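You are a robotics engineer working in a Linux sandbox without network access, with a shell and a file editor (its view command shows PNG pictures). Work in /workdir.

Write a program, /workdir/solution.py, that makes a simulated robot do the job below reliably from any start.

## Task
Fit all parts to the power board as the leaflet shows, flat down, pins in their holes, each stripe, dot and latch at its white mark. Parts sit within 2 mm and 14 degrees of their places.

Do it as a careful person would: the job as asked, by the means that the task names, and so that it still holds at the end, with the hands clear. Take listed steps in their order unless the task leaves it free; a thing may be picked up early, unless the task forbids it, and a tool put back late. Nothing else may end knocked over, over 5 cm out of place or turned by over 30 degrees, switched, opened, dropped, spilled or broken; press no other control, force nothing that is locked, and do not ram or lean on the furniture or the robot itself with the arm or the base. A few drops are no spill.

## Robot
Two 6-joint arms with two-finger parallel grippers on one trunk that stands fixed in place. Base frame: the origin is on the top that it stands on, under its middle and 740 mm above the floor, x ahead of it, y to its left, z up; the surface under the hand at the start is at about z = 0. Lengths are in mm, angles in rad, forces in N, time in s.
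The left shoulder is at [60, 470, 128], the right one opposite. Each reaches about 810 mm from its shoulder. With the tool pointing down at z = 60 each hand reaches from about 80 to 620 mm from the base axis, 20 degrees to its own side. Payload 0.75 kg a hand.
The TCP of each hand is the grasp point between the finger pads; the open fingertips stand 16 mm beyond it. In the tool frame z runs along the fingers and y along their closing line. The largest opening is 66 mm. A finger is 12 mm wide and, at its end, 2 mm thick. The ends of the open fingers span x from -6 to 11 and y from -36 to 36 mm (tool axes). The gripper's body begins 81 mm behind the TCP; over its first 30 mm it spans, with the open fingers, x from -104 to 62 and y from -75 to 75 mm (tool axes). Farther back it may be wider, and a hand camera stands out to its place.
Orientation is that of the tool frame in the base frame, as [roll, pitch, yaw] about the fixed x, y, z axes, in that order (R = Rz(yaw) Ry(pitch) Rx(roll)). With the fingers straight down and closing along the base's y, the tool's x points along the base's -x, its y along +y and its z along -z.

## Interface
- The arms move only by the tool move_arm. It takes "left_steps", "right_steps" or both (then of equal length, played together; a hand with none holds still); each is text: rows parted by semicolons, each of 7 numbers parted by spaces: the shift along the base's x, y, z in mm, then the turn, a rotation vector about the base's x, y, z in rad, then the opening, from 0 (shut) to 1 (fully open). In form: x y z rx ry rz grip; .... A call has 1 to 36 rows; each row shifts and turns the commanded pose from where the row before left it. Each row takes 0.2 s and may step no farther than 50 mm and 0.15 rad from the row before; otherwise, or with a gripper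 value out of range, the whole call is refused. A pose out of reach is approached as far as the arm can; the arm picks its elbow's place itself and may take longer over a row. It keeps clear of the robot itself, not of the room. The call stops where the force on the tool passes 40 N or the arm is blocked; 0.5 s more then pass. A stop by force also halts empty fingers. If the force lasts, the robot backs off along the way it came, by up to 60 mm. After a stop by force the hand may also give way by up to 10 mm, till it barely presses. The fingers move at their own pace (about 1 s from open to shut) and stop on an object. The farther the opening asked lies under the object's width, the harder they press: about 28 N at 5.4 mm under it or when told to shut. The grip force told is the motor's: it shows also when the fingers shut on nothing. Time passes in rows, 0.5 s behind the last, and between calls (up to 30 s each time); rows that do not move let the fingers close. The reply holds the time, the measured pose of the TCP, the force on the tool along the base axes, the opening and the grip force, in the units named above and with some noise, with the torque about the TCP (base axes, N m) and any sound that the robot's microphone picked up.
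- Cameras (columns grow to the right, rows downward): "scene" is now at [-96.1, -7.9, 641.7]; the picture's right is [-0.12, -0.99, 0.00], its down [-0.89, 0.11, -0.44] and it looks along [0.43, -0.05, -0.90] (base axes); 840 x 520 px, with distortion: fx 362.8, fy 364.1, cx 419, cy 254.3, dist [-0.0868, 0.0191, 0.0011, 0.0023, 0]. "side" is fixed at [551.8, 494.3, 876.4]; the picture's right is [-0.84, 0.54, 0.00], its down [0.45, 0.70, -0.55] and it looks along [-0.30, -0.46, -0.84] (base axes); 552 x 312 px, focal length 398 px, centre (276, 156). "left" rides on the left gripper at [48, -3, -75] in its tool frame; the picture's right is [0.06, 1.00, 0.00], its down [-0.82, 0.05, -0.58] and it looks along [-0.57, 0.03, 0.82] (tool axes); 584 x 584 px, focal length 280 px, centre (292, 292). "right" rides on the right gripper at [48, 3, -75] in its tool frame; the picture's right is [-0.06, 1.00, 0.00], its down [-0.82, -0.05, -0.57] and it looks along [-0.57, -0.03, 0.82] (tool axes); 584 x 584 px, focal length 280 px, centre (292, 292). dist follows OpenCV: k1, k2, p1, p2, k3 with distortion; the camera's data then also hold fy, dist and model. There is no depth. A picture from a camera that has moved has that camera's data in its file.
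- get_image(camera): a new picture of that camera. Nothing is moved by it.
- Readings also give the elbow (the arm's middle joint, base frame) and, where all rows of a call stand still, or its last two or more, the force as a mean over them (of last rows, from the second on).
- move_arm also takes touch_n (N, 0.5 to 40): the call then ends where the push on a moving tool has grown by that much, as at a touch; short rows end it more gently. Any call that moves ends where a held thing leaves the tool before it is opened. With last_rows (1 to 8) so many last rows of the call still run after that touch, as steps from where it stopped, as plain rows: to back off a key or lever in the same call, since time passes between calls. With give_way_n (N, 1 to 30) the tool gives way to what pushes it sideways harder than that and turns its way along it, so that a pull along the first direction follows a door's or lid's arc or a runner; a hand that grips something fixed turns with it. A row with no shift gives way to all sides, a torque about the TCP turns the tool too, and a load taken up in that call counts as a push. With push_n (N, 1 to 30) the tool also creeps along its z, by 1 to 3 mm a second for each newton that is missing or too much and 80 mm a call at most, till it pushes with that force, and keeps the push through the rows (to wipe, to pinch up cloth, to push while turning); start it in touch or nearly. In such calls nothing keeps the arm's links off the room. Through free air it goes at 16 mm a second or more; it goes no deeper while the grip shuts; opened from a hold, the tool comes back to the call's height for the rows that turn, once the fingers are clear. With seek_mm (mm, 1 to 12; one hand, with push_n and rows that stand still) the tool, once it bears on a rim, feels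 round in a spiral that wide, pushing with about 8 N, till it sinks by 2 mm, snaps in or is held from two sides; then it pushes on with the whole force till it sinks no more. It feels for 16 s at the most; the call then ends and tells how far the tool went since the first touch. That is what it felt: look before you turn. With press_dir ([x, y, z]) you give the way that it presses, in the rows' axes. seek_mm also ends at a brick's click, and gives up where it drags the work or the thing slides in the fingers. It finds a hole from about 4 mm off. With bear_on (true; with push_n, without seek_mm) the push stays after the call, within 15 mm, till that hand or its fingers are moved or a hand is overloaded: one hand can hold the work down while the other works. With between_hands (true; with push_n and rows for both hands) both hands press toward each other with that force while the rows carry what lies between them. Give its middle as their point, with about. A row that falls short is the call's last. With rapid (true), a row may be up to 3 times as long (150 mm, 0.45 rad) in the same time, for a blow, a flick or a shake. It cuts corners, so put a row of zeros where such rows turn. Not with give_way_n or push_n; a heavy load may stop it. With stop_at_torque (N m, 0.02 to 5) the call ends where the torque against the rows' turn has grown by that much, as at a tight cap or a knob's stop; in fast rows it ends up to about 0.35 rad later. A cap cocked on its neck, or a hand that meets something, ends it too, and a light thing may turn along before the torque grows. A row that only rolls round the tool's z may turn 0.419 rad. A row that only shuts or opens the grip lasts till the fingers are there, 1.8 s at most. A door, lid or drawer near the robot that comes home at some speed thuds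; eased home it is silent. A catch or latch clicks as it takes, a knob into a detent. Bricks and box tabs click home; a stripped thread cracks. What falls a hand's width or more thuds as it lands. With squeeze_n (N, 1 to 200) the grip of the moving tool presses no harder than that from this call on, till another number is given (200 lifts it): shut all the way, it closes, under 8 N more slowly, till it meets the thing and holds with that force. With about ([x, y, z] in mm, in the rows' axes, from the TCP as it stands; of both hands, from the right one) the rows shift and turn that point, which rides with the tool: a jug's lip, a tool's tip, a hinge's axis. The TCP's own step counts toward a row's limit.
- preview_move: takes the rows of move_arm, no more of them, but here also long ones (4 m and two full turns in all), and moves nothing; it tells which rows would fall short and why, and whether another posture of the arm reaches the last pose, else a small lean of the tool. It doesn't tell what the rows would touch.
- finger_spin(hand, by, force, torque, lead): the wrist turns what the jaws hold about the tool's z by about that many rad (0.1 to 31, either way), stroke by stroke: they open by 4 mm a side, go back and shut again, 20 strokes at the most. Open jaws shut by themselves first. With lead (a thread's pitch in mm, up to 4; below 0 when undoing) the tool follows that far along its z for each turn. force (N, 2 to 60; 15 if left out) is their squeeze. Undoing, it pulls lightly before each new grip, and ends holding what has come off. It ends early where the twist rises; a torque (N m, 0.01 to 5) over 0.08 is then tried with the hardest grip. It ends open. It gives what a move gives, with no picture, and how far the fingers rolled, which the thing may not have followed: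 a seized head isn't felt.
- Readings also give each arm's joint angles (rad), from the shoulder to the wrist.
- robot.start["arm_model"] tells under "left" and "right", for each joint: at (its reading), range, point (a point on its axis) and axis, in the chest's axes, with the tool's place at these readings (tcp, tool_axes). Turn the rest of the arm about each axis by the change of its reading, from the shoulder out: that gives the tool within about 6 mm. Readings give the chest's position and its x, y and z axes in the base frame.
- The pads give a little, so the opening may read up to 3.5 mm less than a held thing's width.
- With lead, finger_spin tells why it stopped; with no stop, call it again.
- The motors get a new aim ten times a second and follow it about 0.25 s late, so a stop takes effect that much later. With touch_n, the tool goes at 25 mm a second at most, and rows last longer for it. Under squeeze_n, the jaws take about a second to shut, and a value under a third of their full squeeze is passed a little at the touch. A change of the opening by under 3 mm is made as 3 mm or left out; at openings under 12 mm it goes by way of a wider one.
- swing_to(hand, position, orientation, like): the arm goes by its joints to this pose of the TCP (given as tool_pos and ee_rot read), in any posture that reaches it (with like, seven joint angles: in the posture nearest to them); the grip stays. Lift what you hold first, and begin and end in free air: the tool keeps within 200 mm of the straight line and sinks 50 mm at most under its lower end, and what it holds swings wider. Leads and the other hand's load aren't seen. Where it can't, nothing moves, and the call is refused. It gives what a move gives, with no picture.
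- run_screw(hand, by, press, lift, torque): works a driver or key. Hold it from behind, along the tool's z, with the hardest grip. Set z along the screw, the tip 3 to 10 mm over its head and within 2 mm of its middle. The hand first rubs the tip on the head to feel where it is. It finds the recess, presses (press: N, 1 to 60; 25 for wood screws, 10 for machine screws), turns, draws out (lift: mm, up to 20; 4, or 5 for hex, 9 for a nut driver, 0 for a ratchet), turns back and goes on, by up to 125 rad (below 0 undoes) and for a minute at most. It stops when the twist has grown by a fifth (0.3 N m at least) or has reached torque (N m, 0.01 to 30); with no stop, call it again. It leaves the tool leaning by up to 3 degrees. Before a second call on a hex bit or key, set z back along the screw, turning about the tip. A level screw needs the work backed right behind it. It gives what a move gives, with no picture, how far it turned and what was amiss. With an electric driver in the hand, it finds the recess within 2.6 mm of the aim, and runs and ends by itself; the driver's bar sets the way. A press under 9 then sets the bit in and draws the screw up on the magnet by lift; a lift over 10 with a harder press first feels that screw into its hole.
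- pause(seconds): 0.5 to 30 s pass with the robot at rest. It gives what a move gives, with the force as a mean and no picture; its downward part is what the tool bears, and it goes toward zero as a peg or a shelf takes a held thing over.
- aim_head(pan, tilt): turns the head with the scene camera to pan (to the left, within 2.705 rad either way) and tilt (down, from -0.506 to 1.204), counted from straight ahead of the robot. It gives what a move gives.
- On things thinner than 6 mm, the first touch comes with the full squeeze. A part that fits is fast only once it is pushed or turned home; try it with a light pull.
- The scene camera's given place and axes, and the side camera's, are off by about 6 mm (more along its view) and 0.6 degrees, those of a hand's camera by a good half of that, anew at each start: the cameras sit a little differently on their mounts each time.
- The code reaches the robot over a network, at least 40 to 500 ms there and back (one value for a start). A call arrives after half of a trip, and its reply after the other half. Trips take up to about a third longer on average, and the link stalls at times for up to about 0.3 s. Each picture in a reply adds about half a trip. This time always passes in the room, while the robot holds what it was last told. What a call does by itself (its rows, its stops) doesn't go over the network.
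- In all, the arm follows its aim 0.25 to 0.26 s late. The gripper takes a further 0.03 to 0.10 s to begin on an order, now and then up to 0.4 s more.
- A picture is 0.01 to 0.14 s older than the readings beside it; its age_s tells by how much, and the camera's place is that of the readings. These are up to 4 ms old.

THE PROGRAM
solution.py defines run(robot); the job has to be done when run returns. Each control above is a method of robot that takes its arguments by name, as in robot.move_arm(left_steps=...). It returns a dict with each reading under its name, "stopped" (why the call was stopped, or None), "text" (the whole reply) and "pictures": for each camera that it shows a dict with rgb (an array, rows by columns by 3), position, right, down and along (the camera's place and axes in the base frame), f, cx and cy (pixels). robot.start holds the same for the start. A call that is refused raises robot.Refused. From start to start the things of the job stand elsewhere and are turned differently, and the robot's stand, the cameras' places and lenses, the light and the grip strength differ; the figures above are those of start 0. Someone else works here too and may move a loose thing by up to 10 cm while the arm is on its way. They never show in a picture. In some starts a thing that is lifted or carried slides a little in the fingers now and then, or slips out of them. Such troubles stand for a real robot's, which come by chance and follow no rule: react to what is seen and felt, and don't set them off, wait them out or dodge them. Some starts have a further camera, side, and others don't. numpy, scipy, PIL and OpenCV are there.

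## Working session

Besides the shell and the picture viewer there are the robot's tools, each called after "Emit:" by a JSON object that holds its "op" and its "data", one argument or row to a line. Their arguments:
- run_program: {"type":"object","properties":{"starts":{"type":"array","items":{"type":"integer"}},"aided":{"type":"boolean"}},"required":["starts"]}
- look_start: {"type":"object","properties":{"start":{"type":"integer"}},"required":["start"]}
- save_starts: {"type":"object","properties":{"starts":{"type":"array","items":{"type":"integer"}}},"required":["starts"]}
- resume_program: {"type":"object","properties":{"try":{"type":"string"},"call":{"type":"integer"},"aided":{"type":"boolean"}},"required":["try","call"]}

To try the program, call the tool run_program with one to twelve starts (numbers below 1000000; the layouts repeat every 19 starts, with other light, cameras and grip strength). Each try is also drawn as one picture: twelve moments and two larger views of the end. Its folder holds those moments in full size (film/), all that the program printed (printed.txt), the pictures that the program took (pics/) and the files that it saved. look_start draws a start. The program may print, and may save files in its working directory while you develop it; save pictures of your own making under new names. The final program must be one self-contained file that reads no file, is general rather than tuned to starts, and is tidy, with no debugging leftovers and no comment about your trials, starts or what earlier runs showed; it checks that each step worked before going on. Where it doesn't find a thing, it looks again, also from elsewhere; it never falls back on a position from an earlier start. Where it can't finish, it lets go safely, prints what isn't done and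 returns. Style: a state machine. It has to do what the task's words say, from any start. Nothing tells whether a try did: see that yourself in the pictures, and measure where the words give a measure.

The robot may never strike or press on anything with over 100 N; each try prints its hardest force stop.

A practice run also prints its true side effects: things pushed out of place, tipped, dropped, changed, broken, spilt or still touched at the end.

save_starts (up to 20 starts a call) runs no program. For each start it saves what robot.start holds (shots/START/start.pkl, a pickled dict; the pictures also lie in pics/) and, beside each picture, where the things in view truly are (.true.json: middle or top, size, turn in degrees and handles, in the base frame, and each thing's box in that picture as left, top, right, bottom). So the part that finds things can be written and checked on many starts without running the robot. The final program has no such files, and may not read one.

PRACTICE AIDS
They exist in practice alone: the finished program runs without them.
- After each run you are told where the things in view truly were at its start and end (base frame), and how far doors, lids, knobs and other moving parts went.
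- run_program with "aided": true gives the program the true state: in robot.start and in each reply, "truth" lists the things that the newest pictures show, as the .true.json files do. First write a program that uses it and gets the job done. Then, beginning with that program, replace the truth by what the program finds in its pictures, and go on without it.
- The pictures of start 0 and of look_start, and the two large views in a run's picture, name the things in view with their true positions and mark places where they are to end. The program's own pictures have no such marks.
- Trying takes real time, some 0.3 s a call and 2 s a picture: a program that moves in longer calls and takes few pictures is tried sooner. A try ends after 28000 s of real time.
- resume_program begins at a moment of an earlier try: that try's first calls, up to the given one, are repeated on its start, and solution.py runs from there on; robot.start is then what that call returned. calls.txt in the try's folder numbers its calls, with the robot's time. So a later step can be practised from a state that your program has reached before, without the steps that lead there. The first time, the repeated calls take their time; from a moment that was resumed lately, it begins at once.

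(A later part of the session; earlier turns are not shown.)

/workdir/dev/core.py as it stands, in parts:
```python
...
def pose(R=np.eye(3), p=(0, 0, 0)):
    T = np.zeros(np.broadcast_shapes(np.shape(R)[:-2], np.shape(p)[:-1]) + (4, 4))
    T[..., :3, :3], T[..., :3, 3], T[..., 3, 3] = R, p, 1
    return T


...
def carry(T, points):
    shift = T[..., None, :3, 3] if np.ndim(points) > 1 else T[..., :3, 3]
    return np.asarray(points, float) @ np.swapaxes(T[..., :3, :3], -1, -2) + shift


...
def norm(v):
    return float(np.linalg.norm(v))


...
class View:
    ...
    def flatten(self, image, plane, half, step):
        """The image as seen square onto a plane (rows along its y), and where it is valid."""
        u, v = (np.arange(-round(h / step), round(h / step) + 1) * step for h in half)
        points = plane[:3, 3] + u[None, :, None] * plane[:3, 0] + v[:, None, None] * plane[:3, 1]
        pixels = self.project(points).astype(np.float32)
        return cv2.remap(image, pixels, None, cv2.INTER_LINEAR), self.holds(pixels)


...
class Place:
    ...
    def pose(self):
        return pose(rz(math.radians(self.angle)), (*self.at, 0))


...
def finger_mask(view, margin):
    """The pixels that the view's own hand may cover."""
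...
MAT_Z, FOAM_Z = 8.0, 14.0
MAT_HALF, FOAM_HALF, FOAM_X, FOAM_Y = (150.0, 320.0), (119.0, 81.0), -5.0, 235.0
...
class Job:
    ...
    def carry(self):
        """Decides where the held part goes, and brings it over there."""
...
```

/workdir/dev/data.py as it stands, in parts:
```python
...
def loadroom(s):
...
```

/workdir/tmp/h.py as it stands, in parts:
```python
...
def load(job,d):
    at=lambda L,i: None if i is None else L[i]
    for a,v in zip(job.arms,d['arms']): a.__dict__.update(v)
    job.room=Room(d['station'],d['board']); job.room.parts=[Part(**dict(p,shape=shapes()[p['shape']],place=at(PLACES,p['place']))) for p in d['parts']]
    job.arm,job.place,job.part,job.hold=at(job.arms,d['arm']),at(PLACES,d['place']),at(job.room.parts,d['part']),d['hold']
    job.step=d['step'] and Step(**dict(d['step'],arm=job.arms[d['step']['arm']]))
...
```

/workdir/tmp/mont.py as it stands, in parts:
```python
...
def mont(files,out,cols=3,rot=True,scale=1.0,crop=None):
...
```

View /workdir/tmp/a.png

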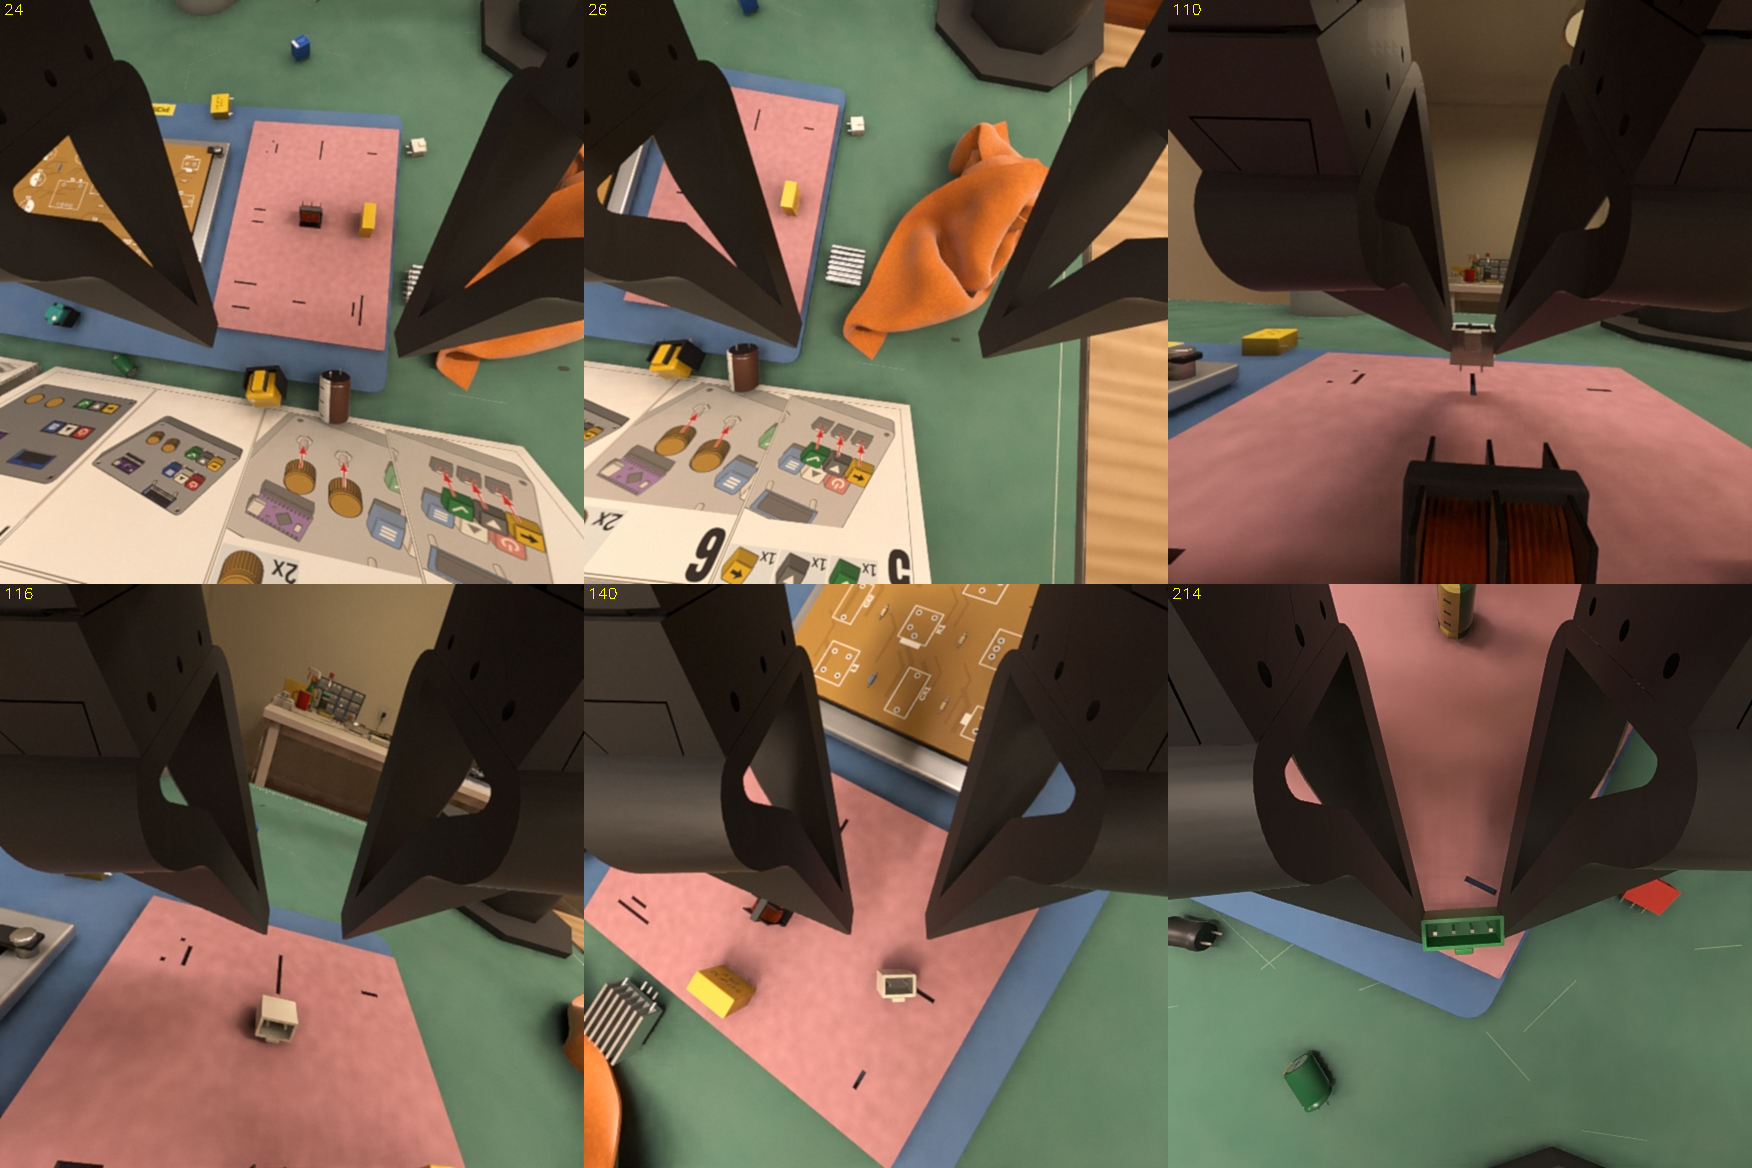

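```bash
cd /workdir/dev; export PYTHONPATH=.:$PYTHONPATH
cat > ../tmp/foam1.py <<'E'
from data import *
ims=[]
for s in map(int,sys.argv[1:]):
    room,V,arms=loadroom(s)
    for side in (1,-1):
        plane=room.station@pose(p=(FOAM_X,side*FOAM_Y,FOAM_Z)); acc=[];W=[]
        for v in V:
            im,ok=v.flatten(v.rgb,plane,(125,87),0.5); m,_=v.flatten((~finger_mask(v,4)).astype(np.uint8),plane,(125,87),0.5)
            ray=v.pose[:3,3]-plane[:3,3]; w=(ray[2]/norm(ray))**4/norm(ray)**2*ok*m
            acc.append(im*v.gain); W.append(w)
        W=np.array(W); k=W.argmax(0); im=np.take_along_axis(np.array(acc),k[None,:,:,None],0)[0]
        im=np.ascontiguousarray(im.clip(0,255).astype(np.uint8)[::-1,:,::-1]); cv2.putText(im,f'{s} {side}',(3,14),0,.5,(0,255,255)); ims.append(im)
mont(ims,'/workdir/tmp/a.png',4,False,0.9)
E
python3 ../tmp/foam1.py 1 2 3 4 8 17
```

```text
(no output)
```

View /workdir/tmp/a.png

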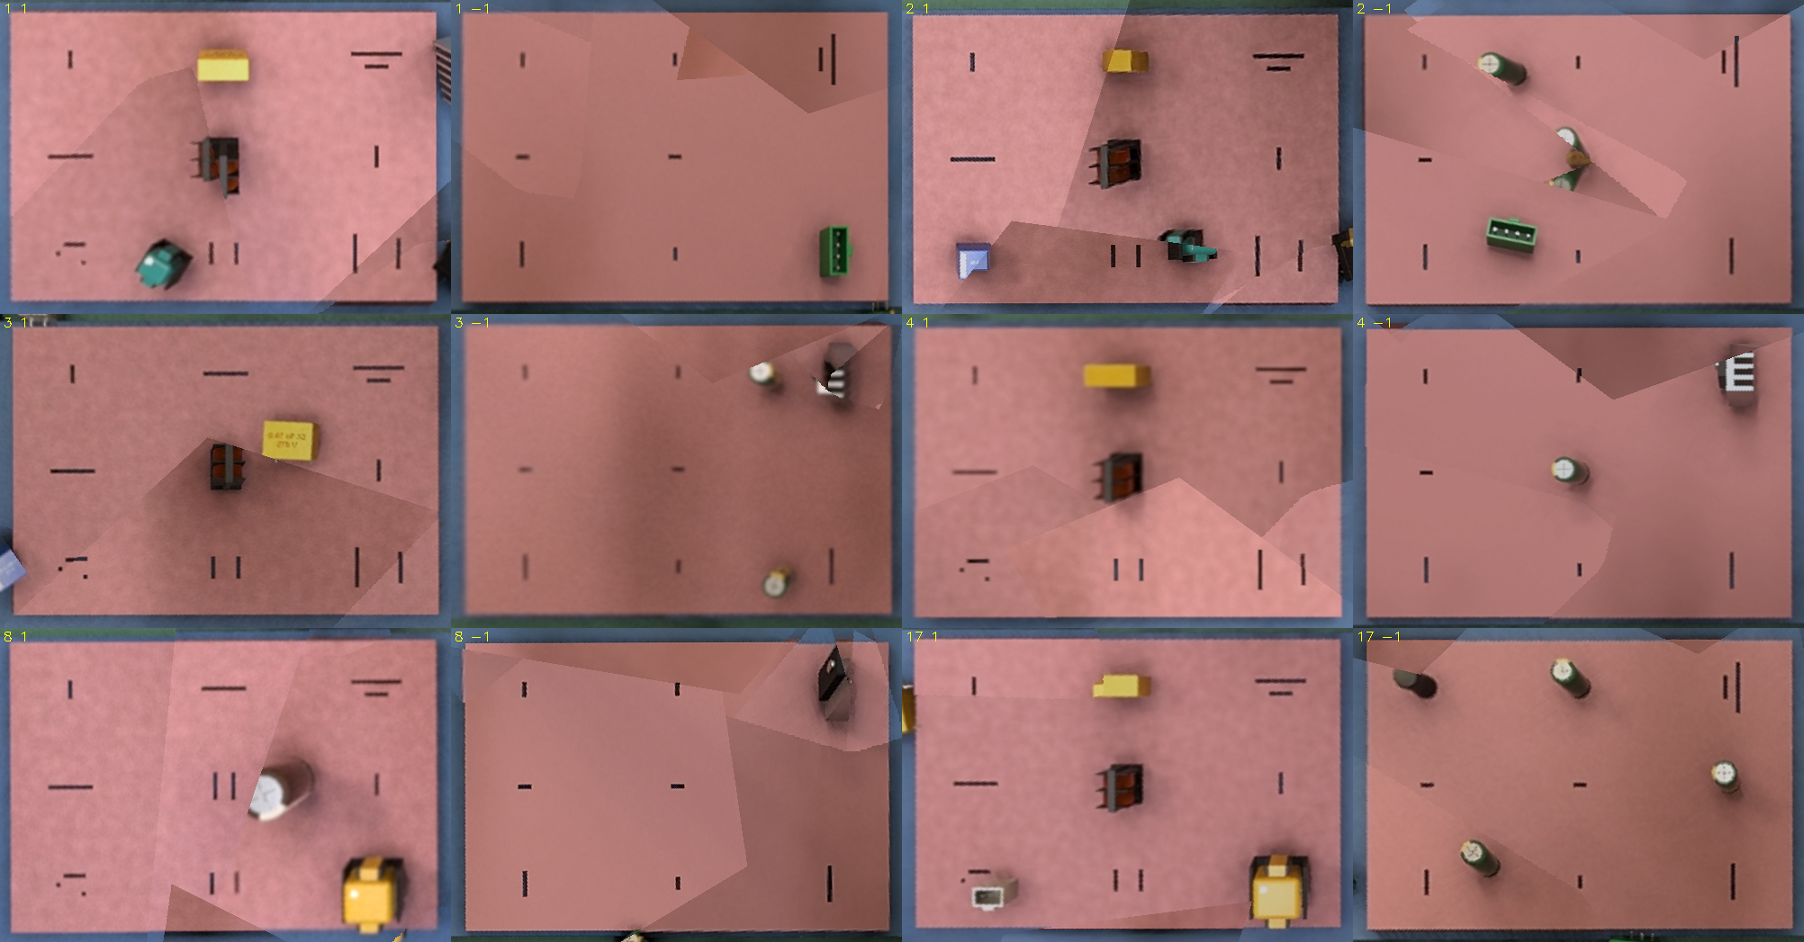

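```bash
cd /workdir/dev; export PYTHONPATH=.:$PYTHONPATH; cat > ../tmp/up.py <<'E'
from data import *
import collections
L=collections.defaultdict(list)
for s in range(19):
    th={}
    for f in glob.glob(f'/workdir/shots/{s}/pics/*.true.json'):
        for t in json.load(open(f))['things']: th[(t['name'],tuple(t['centre']))]=t
    for t in th.values():
        if t['name']!='power board' and t['tilt']<50: L[t['name']].append((s,*[round(x) for x in t['centre']],round(t['tilt']),round(t['yaw'])))
for k,v in L.items(): print(k,v)
E
python3 ../tmp/up.py
```

```text
relay [(0, 70, 115, 10, 0, -26), (1, 173, 120, 10, 0, -78), (2, 270, 191, 20, 0, 0), (3, 180, 195, 20, 0, 35), (4, 121, 151, 10, 0, 130), (6, 227, 115, 18, 0, 12), (7, 169, 73, 18, 0, -14), (8, 50, 79, 10, 0, 26), (9, 98, 258, 10, 0, -8), (12, 247, 42, 18, 0, 114), (13, 177, 80, 10, 0, 43), (14, 223, -3, 18, 0, 128), (15, 82, 136, 10, 0, -62), (16, 151, 76, 10, 0, 161), (17, 117, 216, 10, 0, 107), (18, 194, 150, 18, 0, -89)]
film capacitor [(0, 314, 336, 9, 40, -1), (1, 355, 249, 22, 0, 0), (2, 355, 299, 22, 0, 0), (4, 355, 249, 22, 0, 0), (5, 355, 249, 22, 0, 0), (9, 305, 299, 22, 0, 0), (16, 355, 249, 22, 0, 0), (17, 305, 299, 22, 0, 0)]
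line choke [(0, 305, 245, 23, 0, -90), (1, 355, 195, 23, 0, -90), (2, 355, 245, 23, 0, -90), (3, 305, 245, 23, 0, -90), (4, 355, 195, 23, 0, -90), (6, 355, 195, 23, 0, -90), (7, 305, 245, 23, 0, -90), (9, 305, 245, 23, 0, -90), (10, 305, 245, 23, 0, -90), (11, 355, 195, 23, 0, -90), (13, 355, 195, 23, 0, -90), (14, 421, 195, 23, 0, -46), (17, 305, 245, 23, 0, -90), (18, 305, 245, 23, 0, -90)]
small transformer [(0, 305, 191, 21, 0, 90), (1, 326, 138, 21, 0, -123), (2, 388, 197, 21, 1, -90), (3, 438, -69, 19, 0, -34), (4, 484, -28, 19, 0, 166), (5, 355, 141, 21, 0, 90), (6, 458, 145, 21, 0, -54), (7, 366, 172, 21, 0, -1), (8, 453, 128, 19, 0, -13), (9, 305, 191, 21, 0, 90), (10, 427, 68, 19, 0, -88), (11, 429, 137, 21, 0, -110), (13, 483, 152, 20, 5, -56), (14, 483, 42, 19, 0, 46), (15, 448, 52, 19, 0, 7), (16, 478, -32, 19, 0, -128)]
large transformer [(0, 441, 122, 23, 0, 29), (1, 490, 138, 24, 3, 146), (2, 488, 194, 24, 3, 108), (3, 438, 42, 23, 0, 135), (5, 482, 149, 25, 0, -42), (6, 484, 68, 23, 0, -105), (7, 432, 194, 25, 0, 160), (8, 390, 141, 25, 0, -90), (9, 437, 181, 25, 0, -47), (10, 390, 191, 25, 0, -90), (12, 477, 140, 25, 0, -158), (13, 491, 89, 23, 0, 71), (14, 440, 141, 25, 0, -90), (15, 435, 134, 23, 0, 139), (16, 479, -94, 23, 0, 87), (17, 390, 191, 25, 0, -90), (18, 446, 209, 23, 0, -107)]
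heat sink [(0, 390, 301, 28, 0, 0), (1, 484, 244, 27, 5, 103), (6, 362, 285, 16, 32, -180), (7, 390, 301, 28, 0, 0), (9, 390, 302, 28, 0, 0), (11, 440, 251, 28, 0, 0), (14, 440, 252, 28, 0, 0), (16, 440, 251, 28, 0, 0)]
output connector [(1, 441, -329, 18, 0, -90), (2, 318, -269, 19, 0, -11)]
mains connector [(2, 204, 296, 8, 17, -104), (16, 239, 139, 19, 0, 177), (17, 236, 186, 19, 0, -180), (18, 221, 299, 18, 0, -90)]
small capacitor [(2, 321, -178, 23, 0, 0), (2, 355, -225, 22, 0, 0), (2, 506, -316, 13, 4, -175), (3, 357, -175, 23, 0, -174), (3, 364, -284, 23, 0, -106), (4, 355, -275, 22, 0, 0), (5, 398, -323, 23, 0, -45), (6, 355, -221, 22, 0, -90), (6, 414, -336, 23, 0, -180), (8, 281, -366, 11, 35, 172), (9, 305, -225, 22, 0, 0), (9, 268, -315, 12, 16, 169), (10, 342, -269, 23, 0, -180), (10, 381, -270, 23, 0, -143), (11, 318, -333, 23, 0, 0), (13, 401, -207, 23, 0, 180), (13, 322, -275, 23, 0, 31), (14, 413, -226, 23, 0, -151), (14, 369, -323, 23, 0, 135), (15, 270, -283, 23, 0, 0), (16, 355, -221, 22, 0, -90), (17, 305, -171, 22, 0, -90), (17, 388, -224, 23, 0, 0), (17, 255, -270, 23, 0, -37)]
backlight connector [(6, 230, -267, 18, 10, -24)]
drum choke [(17, 220, -171, 20, 0, -90)]
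```

```bash
cd /workdir/dev; export PYTHONPATH=.:$PYTHONPATH; python3 rv.py 014_start4 fit 144 120 224; grep -c . ../runs/014_start1/out.txt;  grep -E "examined|plan|down|carry cost|CHECK|SETB|STOP|seated|miss" ../runs/014_start1/out.txt | grep -v == | cut -c1-150 | head -40
```

```text
293
72 examined mains connector q 4.6 last 4.5 tilt 73 [185.5 190.4   6.5] moved [-0.1  0.  -0.7] 5
72 plan left cost 4.4 rest 1 open 26.9 closing [ 1. -0.  0.] tilt 35
82 carry cost 4.7 rest 1 [415.  226.4  14. ]
88  down [-0.   0.8  2.3  0.1  0.  -0. ] [ 1.  -1.3  9.7]
96 examined mains connector q 3.7 last 3.7 tilt 68 [405.1 232.8  20.9] moved [-9.9  5.7 -2.4] 68
96 plan left cost 4.6 rest 1 open 26.9 closing [ 1. -0.  0.] tilt 24
106 carry cost 5.1 rest 1 [274.9 245.8  14. ]
112  down [-0.2  0.8  3.6 -0.2 -0.  -0.3] [ 6.1 -4.9 17.9]
120 examined mains connector q 4.1 last 3.9 tilt 90 [262.  254.6  21.3] moved [-12.7   8.1  -3.3] 90
120 plan left cost 10.2 rest 0 open 26.9 closing [ 1. -0.  0.] tilt 15
130 carry cost 9.9 rest 0 [268.1 195.8  21. ]
136  down [-0.7 -1.6 -0.2 -0.1 -0.3  0. ] [ 1.  -0.5  6.8]
144 examined mains connector q 4.0 last 3.7 tilt 90 [274.7 194.2  21.2] moved [0.3 0.1 0.4] 0
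144 plan left cost 5.5 rest 1 open 26.9 closing [ 1. -0.  0.] tilt 46
154 carry cost 4.1 rest 1 [274.9 245.8  14. ]
160  down [-0.9  0.9  3.2 -0.6 -0.  -0.2] [ 1.3 -3.2  8.2]
168 examined mains connector q 4.2 last 3.7 tilt 70 [263.  253.9  20.8] moved [-11.1   7.2  -3.4] 69
168 plan left cost 5.2 rest 1 open 26.9 closing [ 1. -0.  0.] tilt 26
178 carry cost 4.1 rest 1 [274.9 245.8  14. ]
184  down [ 2.2  0.6  3.6 -0.2 -0.  -0.2] [ 4.6 -2.9 16. ]
192 examined mains connector q 4.0 last 3.5 tilt 90 [262.3 255.1  21.2] moved [-14.8   8.8  -3.4] 90
192 plan left cost 10.2 rest 0 open 26.9 closing [ 1. -0.  0.] tilt 15
202 carry cost 10.2 rest 0 [268.1 195.8  21. ]
208  down [ 2.   2.  -0.7 -0.2 -0.4  0. ] [-0.2 -2.1  4.2]
216 examined mains connector q 4.1 last 3.6 tilt 91 [275.5 197.5  21.3] moved [-1.6 -0.2  1. ] 1
216 plan left cost 5.5 rest 1 open 26.9 closing [ 1. -0.  0.] tilt 47
226 carry cost 3.7 rest 1 [274.9 245.8  14. ]
232  down [ 1.3 -0.1  3.7 -0.1 -0.3 -0.1] [ 3.4 -4.  14.2]
240 examined mains connector q 4.2 last 4.4 tilt 69 [264.2 253.   20.8] moved [-12.1   7.3  -3.9] 68
240 plan left cost 5.0 rest 1 open 26.9 closing [ 1. -0.  0.] tilt 25
250 carry cost 3.7 rest 1 [274.9 245.8  14. ]
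256  down [ 1.2 -1.7  4.2 -0.4  0.   0.2] [ 4.3 -4.2 15.5]
264 examined mains connector q 4.1 last 3.1 tilt 68 [264.2 250.8  20.7] moved [-11.9   6.7  -4.5] 68
264 plan left cost 4.9 rest 1 open 26.9 closing [ 1. -0.  0.] tilt 24
274 carry cost 4.1 rest 1 [274.9 245.8  14. ]
280  down [-0.2 -0.2  3.6 -0.3  0.3  0.2] [ 5.3 -5.8 14.5]
288 examined mains connector q 4.4 last 3.7 tilt 71 [263.5 252.   21. ] moved [-11.3   6.4  -3.6] 71
288 plan left cost 5.2 rest 1 open 26.9 closing [ 1. -0.  0.] tilt 27
298 carry cost 4.7 rest 1 [274.9 245.8  14. ]
304  down [ 0.7 -1.   3.3  0.1 -0.3  0.2] [ 4.9 -4.3 13.3]
```

View /workdir/tmp/a.png

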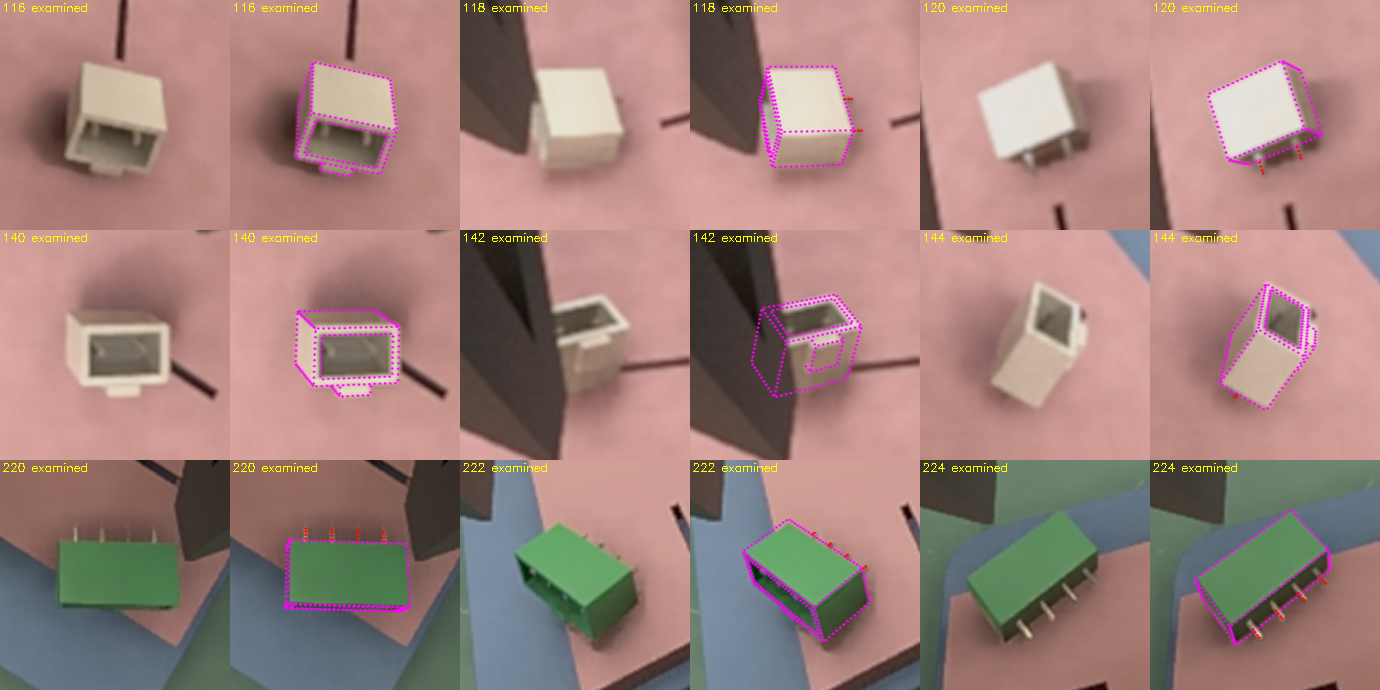

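```bash
cd /workdir/dev; export PYTHONPATH=.:$PYTHONPATH; cat > ../tmp/foam2.py <<'E'
from data import *
import collections
ALL=collections.defaultdict(list)
for s in (1,2,3,4,5,6,8,11,12,13,15,17):
    room,V,arms=loadroom(s); mine=collections.defaultdict(list)
    for side in (1,-1):
        plane=room.station@pose(p=(FOAM_X,side*FOAM_Y,FOAM_Z))
        for v in V:
            st=0.25; im,ok=v.flatten(v.rgb[...,0].astype(np.float32),plane,(110,75),st); m,_=v.flatten((~finger_mask(v,6)).astype(np.uint8),plane,(110,75),st)
            ok=ok&(m>0); bg=cv2.resize(cv2.medianBlur(cv2.resize(im.astype(np.uint8),None,fx=.25,fy=.25,interpolation=cv2.INTER_AREA),11),im.shape[::-1]).astype(float)+1
            d=(1-(im/bg)**2.2).clip(0)*ok
            n,lab,stats,cen=cv2.connectedComponentsWithStats((d>0.45).astype(np.uint8))
            for k in range(1,n):
                x,y,w,h,a=stats[k]
                if not(1.2<min(w,h)*st<4.2 and 5<max(w,h)*st<32 and a>0.6*w*h) or x<8 or y<8 or not ok[y-8:y+h+8,x-8:x+w+8].all(): continue
                p=d[y-6:y+h+6,x-6:x+w+6]; p=(p-0.08).clip(0); yy,xx=np.mgrid[y-6:y-6+p.shape[0],x-6:x-6+p.shape[1]]
                c=np.array([(p*xx).sum(),(p*yy).sum()])/p.sum()*st-(110,75)
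                ray=v.pose[:3,3]-carry(plane,(*c,0))
                if ray[2]/norm(ray)<0.7: continue
                key=(side,int(round(c[0]/85)),int(round(c[1]/54)),'x' if w>h else 'y',int(np.sign(c[w>h and 1 or 0]-(54*round(c[1]/54) if w>h else 85*round(c[0]/85))+3)))
                mine[key].append((*c,max(w,h)*st,min(w,h)*st,p.sum()*st*st/(max(w,h)*st)/.9,v.name=='left'))
    sc=[np.array(v)[:,:2]-np.mean(v,0)[:2] for v in mine.values() if len(v)>2]; sc=np.vstack(sc)
    print(s,len(mine),'scatter',sc.std(0),abs(sc).max(0))
    for k,v in mine.items(): ALL[k].append(np.mean(v,0))
for k in sorted(ALL):
    if len(ALL[k])>2: print(k,len(ALL[k]),np.median(ALL[k],0)[:5],np.std(ALL[k],0)[:2])
E
python3 ../tmp/foam2.py
```

```text
1 18 scatter [0.13 0.16] [0.36 0.35]
2 18 scatter [1.94 2.98] [ 9.22 18.74]
3 22 scatter [0.17 0.22] [0.42 0.61]
4 20 scatter [4.48 2.56] [24.42 10.83]
5 21 scatter [1.58 2.17] [ 8.34 10.91]
6 18 scatter [0.93 1.69] [2.22 4.43]
8 18 scatter [0.37 0.29] [1.07 0.6 ]
11 22 scatter [3.28 1.33] [11.7   5.66]
12 22 scatter [1.14 2.15] [ 8.93 11.61]
13 21 scatter [0.14 0.18] [0.31 0.37]
15 27 scatter [0.49 1.08] [1.57 3.68]
17 18 scatter [0.35 0.93] [0.78 4.89]
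(-1, -1, -1, 'y', 1) 12 [-84.98 -54.59  14.46   2.79   2.02] [0.92 0.6 ]
(-1, -1, 0, 'x', 1) 12 [-85.03  -0.75   7.5    2.56   2.03] [1.02 0.62]
(-1, -1, 1, 'y', 1) 11 [-85.43  53.2    8.25   2.67   1.94] [0.79 0.55]
(-1, 0, -1, 'y', 1) 12 [  0.12 -54.79   7.35   2.69   2.08] [0.97 0.78]
(-1, 0, 0, 'x', 1) 10 [ 0.17 -0.58  7.44  2.62  2.06] [0.98 0.77]
(-1, 0, 1, 'y', 1) 10 [ 0.17 53.36  7.39  2.64  2.03] [0.86 0.61]
(-1, 1, -1, 'y', 1) 11 [ 85.18 -54.86  20.5    2.83   2.07] [0.97 0.85]
(-1, 1, 1, 'x', -1) 3 [92.98 37.3  10.75  3.8   2.6 ] [0.96 2.5 ]
(-1, 1, 1, 'y', -1) 8 [80.7  53.39 13.34  2.68  2.01] [0.73 0.73]
(-1, 1, 1, 'y', 1) 8 [87.57 53.32 28.52  2.75  2.05] [0.69 0.9 ]
(1, -1, -1, 'x', 1) 11 [-83.2  -49.36  12.31   2.71   2.05] [0.68 0.51]
(1, -1, 0, 'x', 1) 12 [-85.5   -0.35  24.91   2.66   2.03] [0.72 0.68]
(1, -1, 1, 'y', 1) 12 [-85.49  53.67  10.35   2.75   2.05] [0.78 0.73]
(1, 0, -1, 'y', -1) 11 [ -7.6  -54.21  12.46   2.71   2.08] [0.72 0.57]
(1, 0, -1, 'y', 1) 12 [  6.79 -54.17  12.43   2.77   2.06] [0.94 0.85]
(1, 0, 0, 'x', -1) 5 [-13.43 -12.05   6.5    2.75   1.83] [12.76  3.03]
(1, 0, 0, 'x', 1) 3 [-2.94  1.6   6.75  2.5   1.44] [0.99 4.08]
(1, 0, 0, 'y', -1) 4 [-5.74 -0.4  15.27  2.65  1.86] [0.49 0.44]
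(1, 0, 0, 'y', 1) 4 [ 4.23 -0.38 15.22  2.56  1.91] [0.48 0.41]
(1, 0, 1, 'x', 1) 7 [-0.75 53.87 24.94  2.81  2.01] [0.72 0.89]
(1, 1, -1, 'y', -1) 9 [ 72.15 -54.12  22.5    2.8    2.08] [0.69 0.62]
(1, 1, -1, 'y', 1) 9 [ 96.82 -54.26  17.25   2.75   1.96] [1.3  0.88]
(1, 1, 0, 'y', 1) 11 [84.7   0.1  12.44  2.75  2.03] [0.73 0.73]
(1, 1, 1, 'x', -1) 12 [84.47 49.98 13.33  2.75  1.96] [1.27 2.07]
(1, 1, 1, 'x', 1) 11 [84.39 56.62 28.5   2.75  1.99] [0.74 0.53]
```

View /workdir/runs/014_start4/film.png

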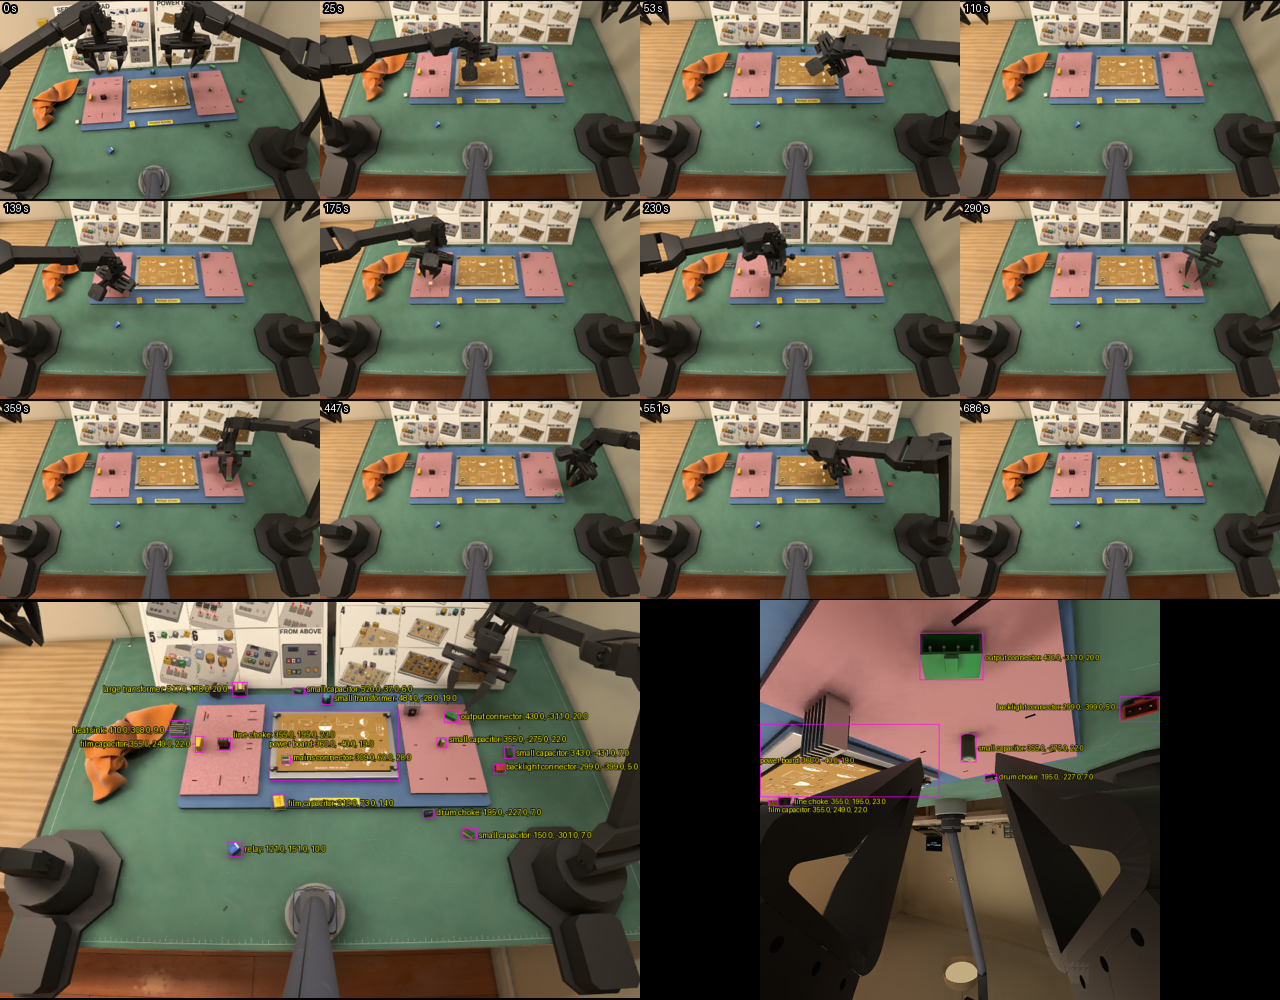

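```bash
cd /workdir/runs/014_start4; ls . film; cat printed.txt | head; python3 -c "
import json;d=json.load(open('/workdir/shots/4/pics/000_scene.true.json'));print(d.keys());print(d['things'][:2])"
```

```text
.:
calls.txt
film
film.png
out.txt
pics
printed.txt
rec.pkl
solution.py

film:
00_0s.png
01_25s.png
02_53s.png
03_110s.png
04_139s.png
05_175s.png
06_230s.png
07_290s.png
08_359s.png
09_447s.png
10_551s.png
11_686s.png
fitted 1 setbacks 0 cpu 78
dict_keys(['time_s', 'things'])
[{'name': 'power board', 'centre': [360.0, -40.0, 19.0], 'size': [268.0, 178.0, 21.0], 'yaw': -90.0, 'tilt': 0, 'foot_top_z': [8.0, 29.0], 'box': [333, 197, 502, 296]}, {'name': 'mains connector', 'centre': [252.0, 295.0, 6.0], 'size': [16.0, 12.0, 18.0], 'yaw': -166.0, 'tilt': 90, 'foot_top_z': [0.0, 12.0], 'box': [198, 312, 210, 325]}]
```

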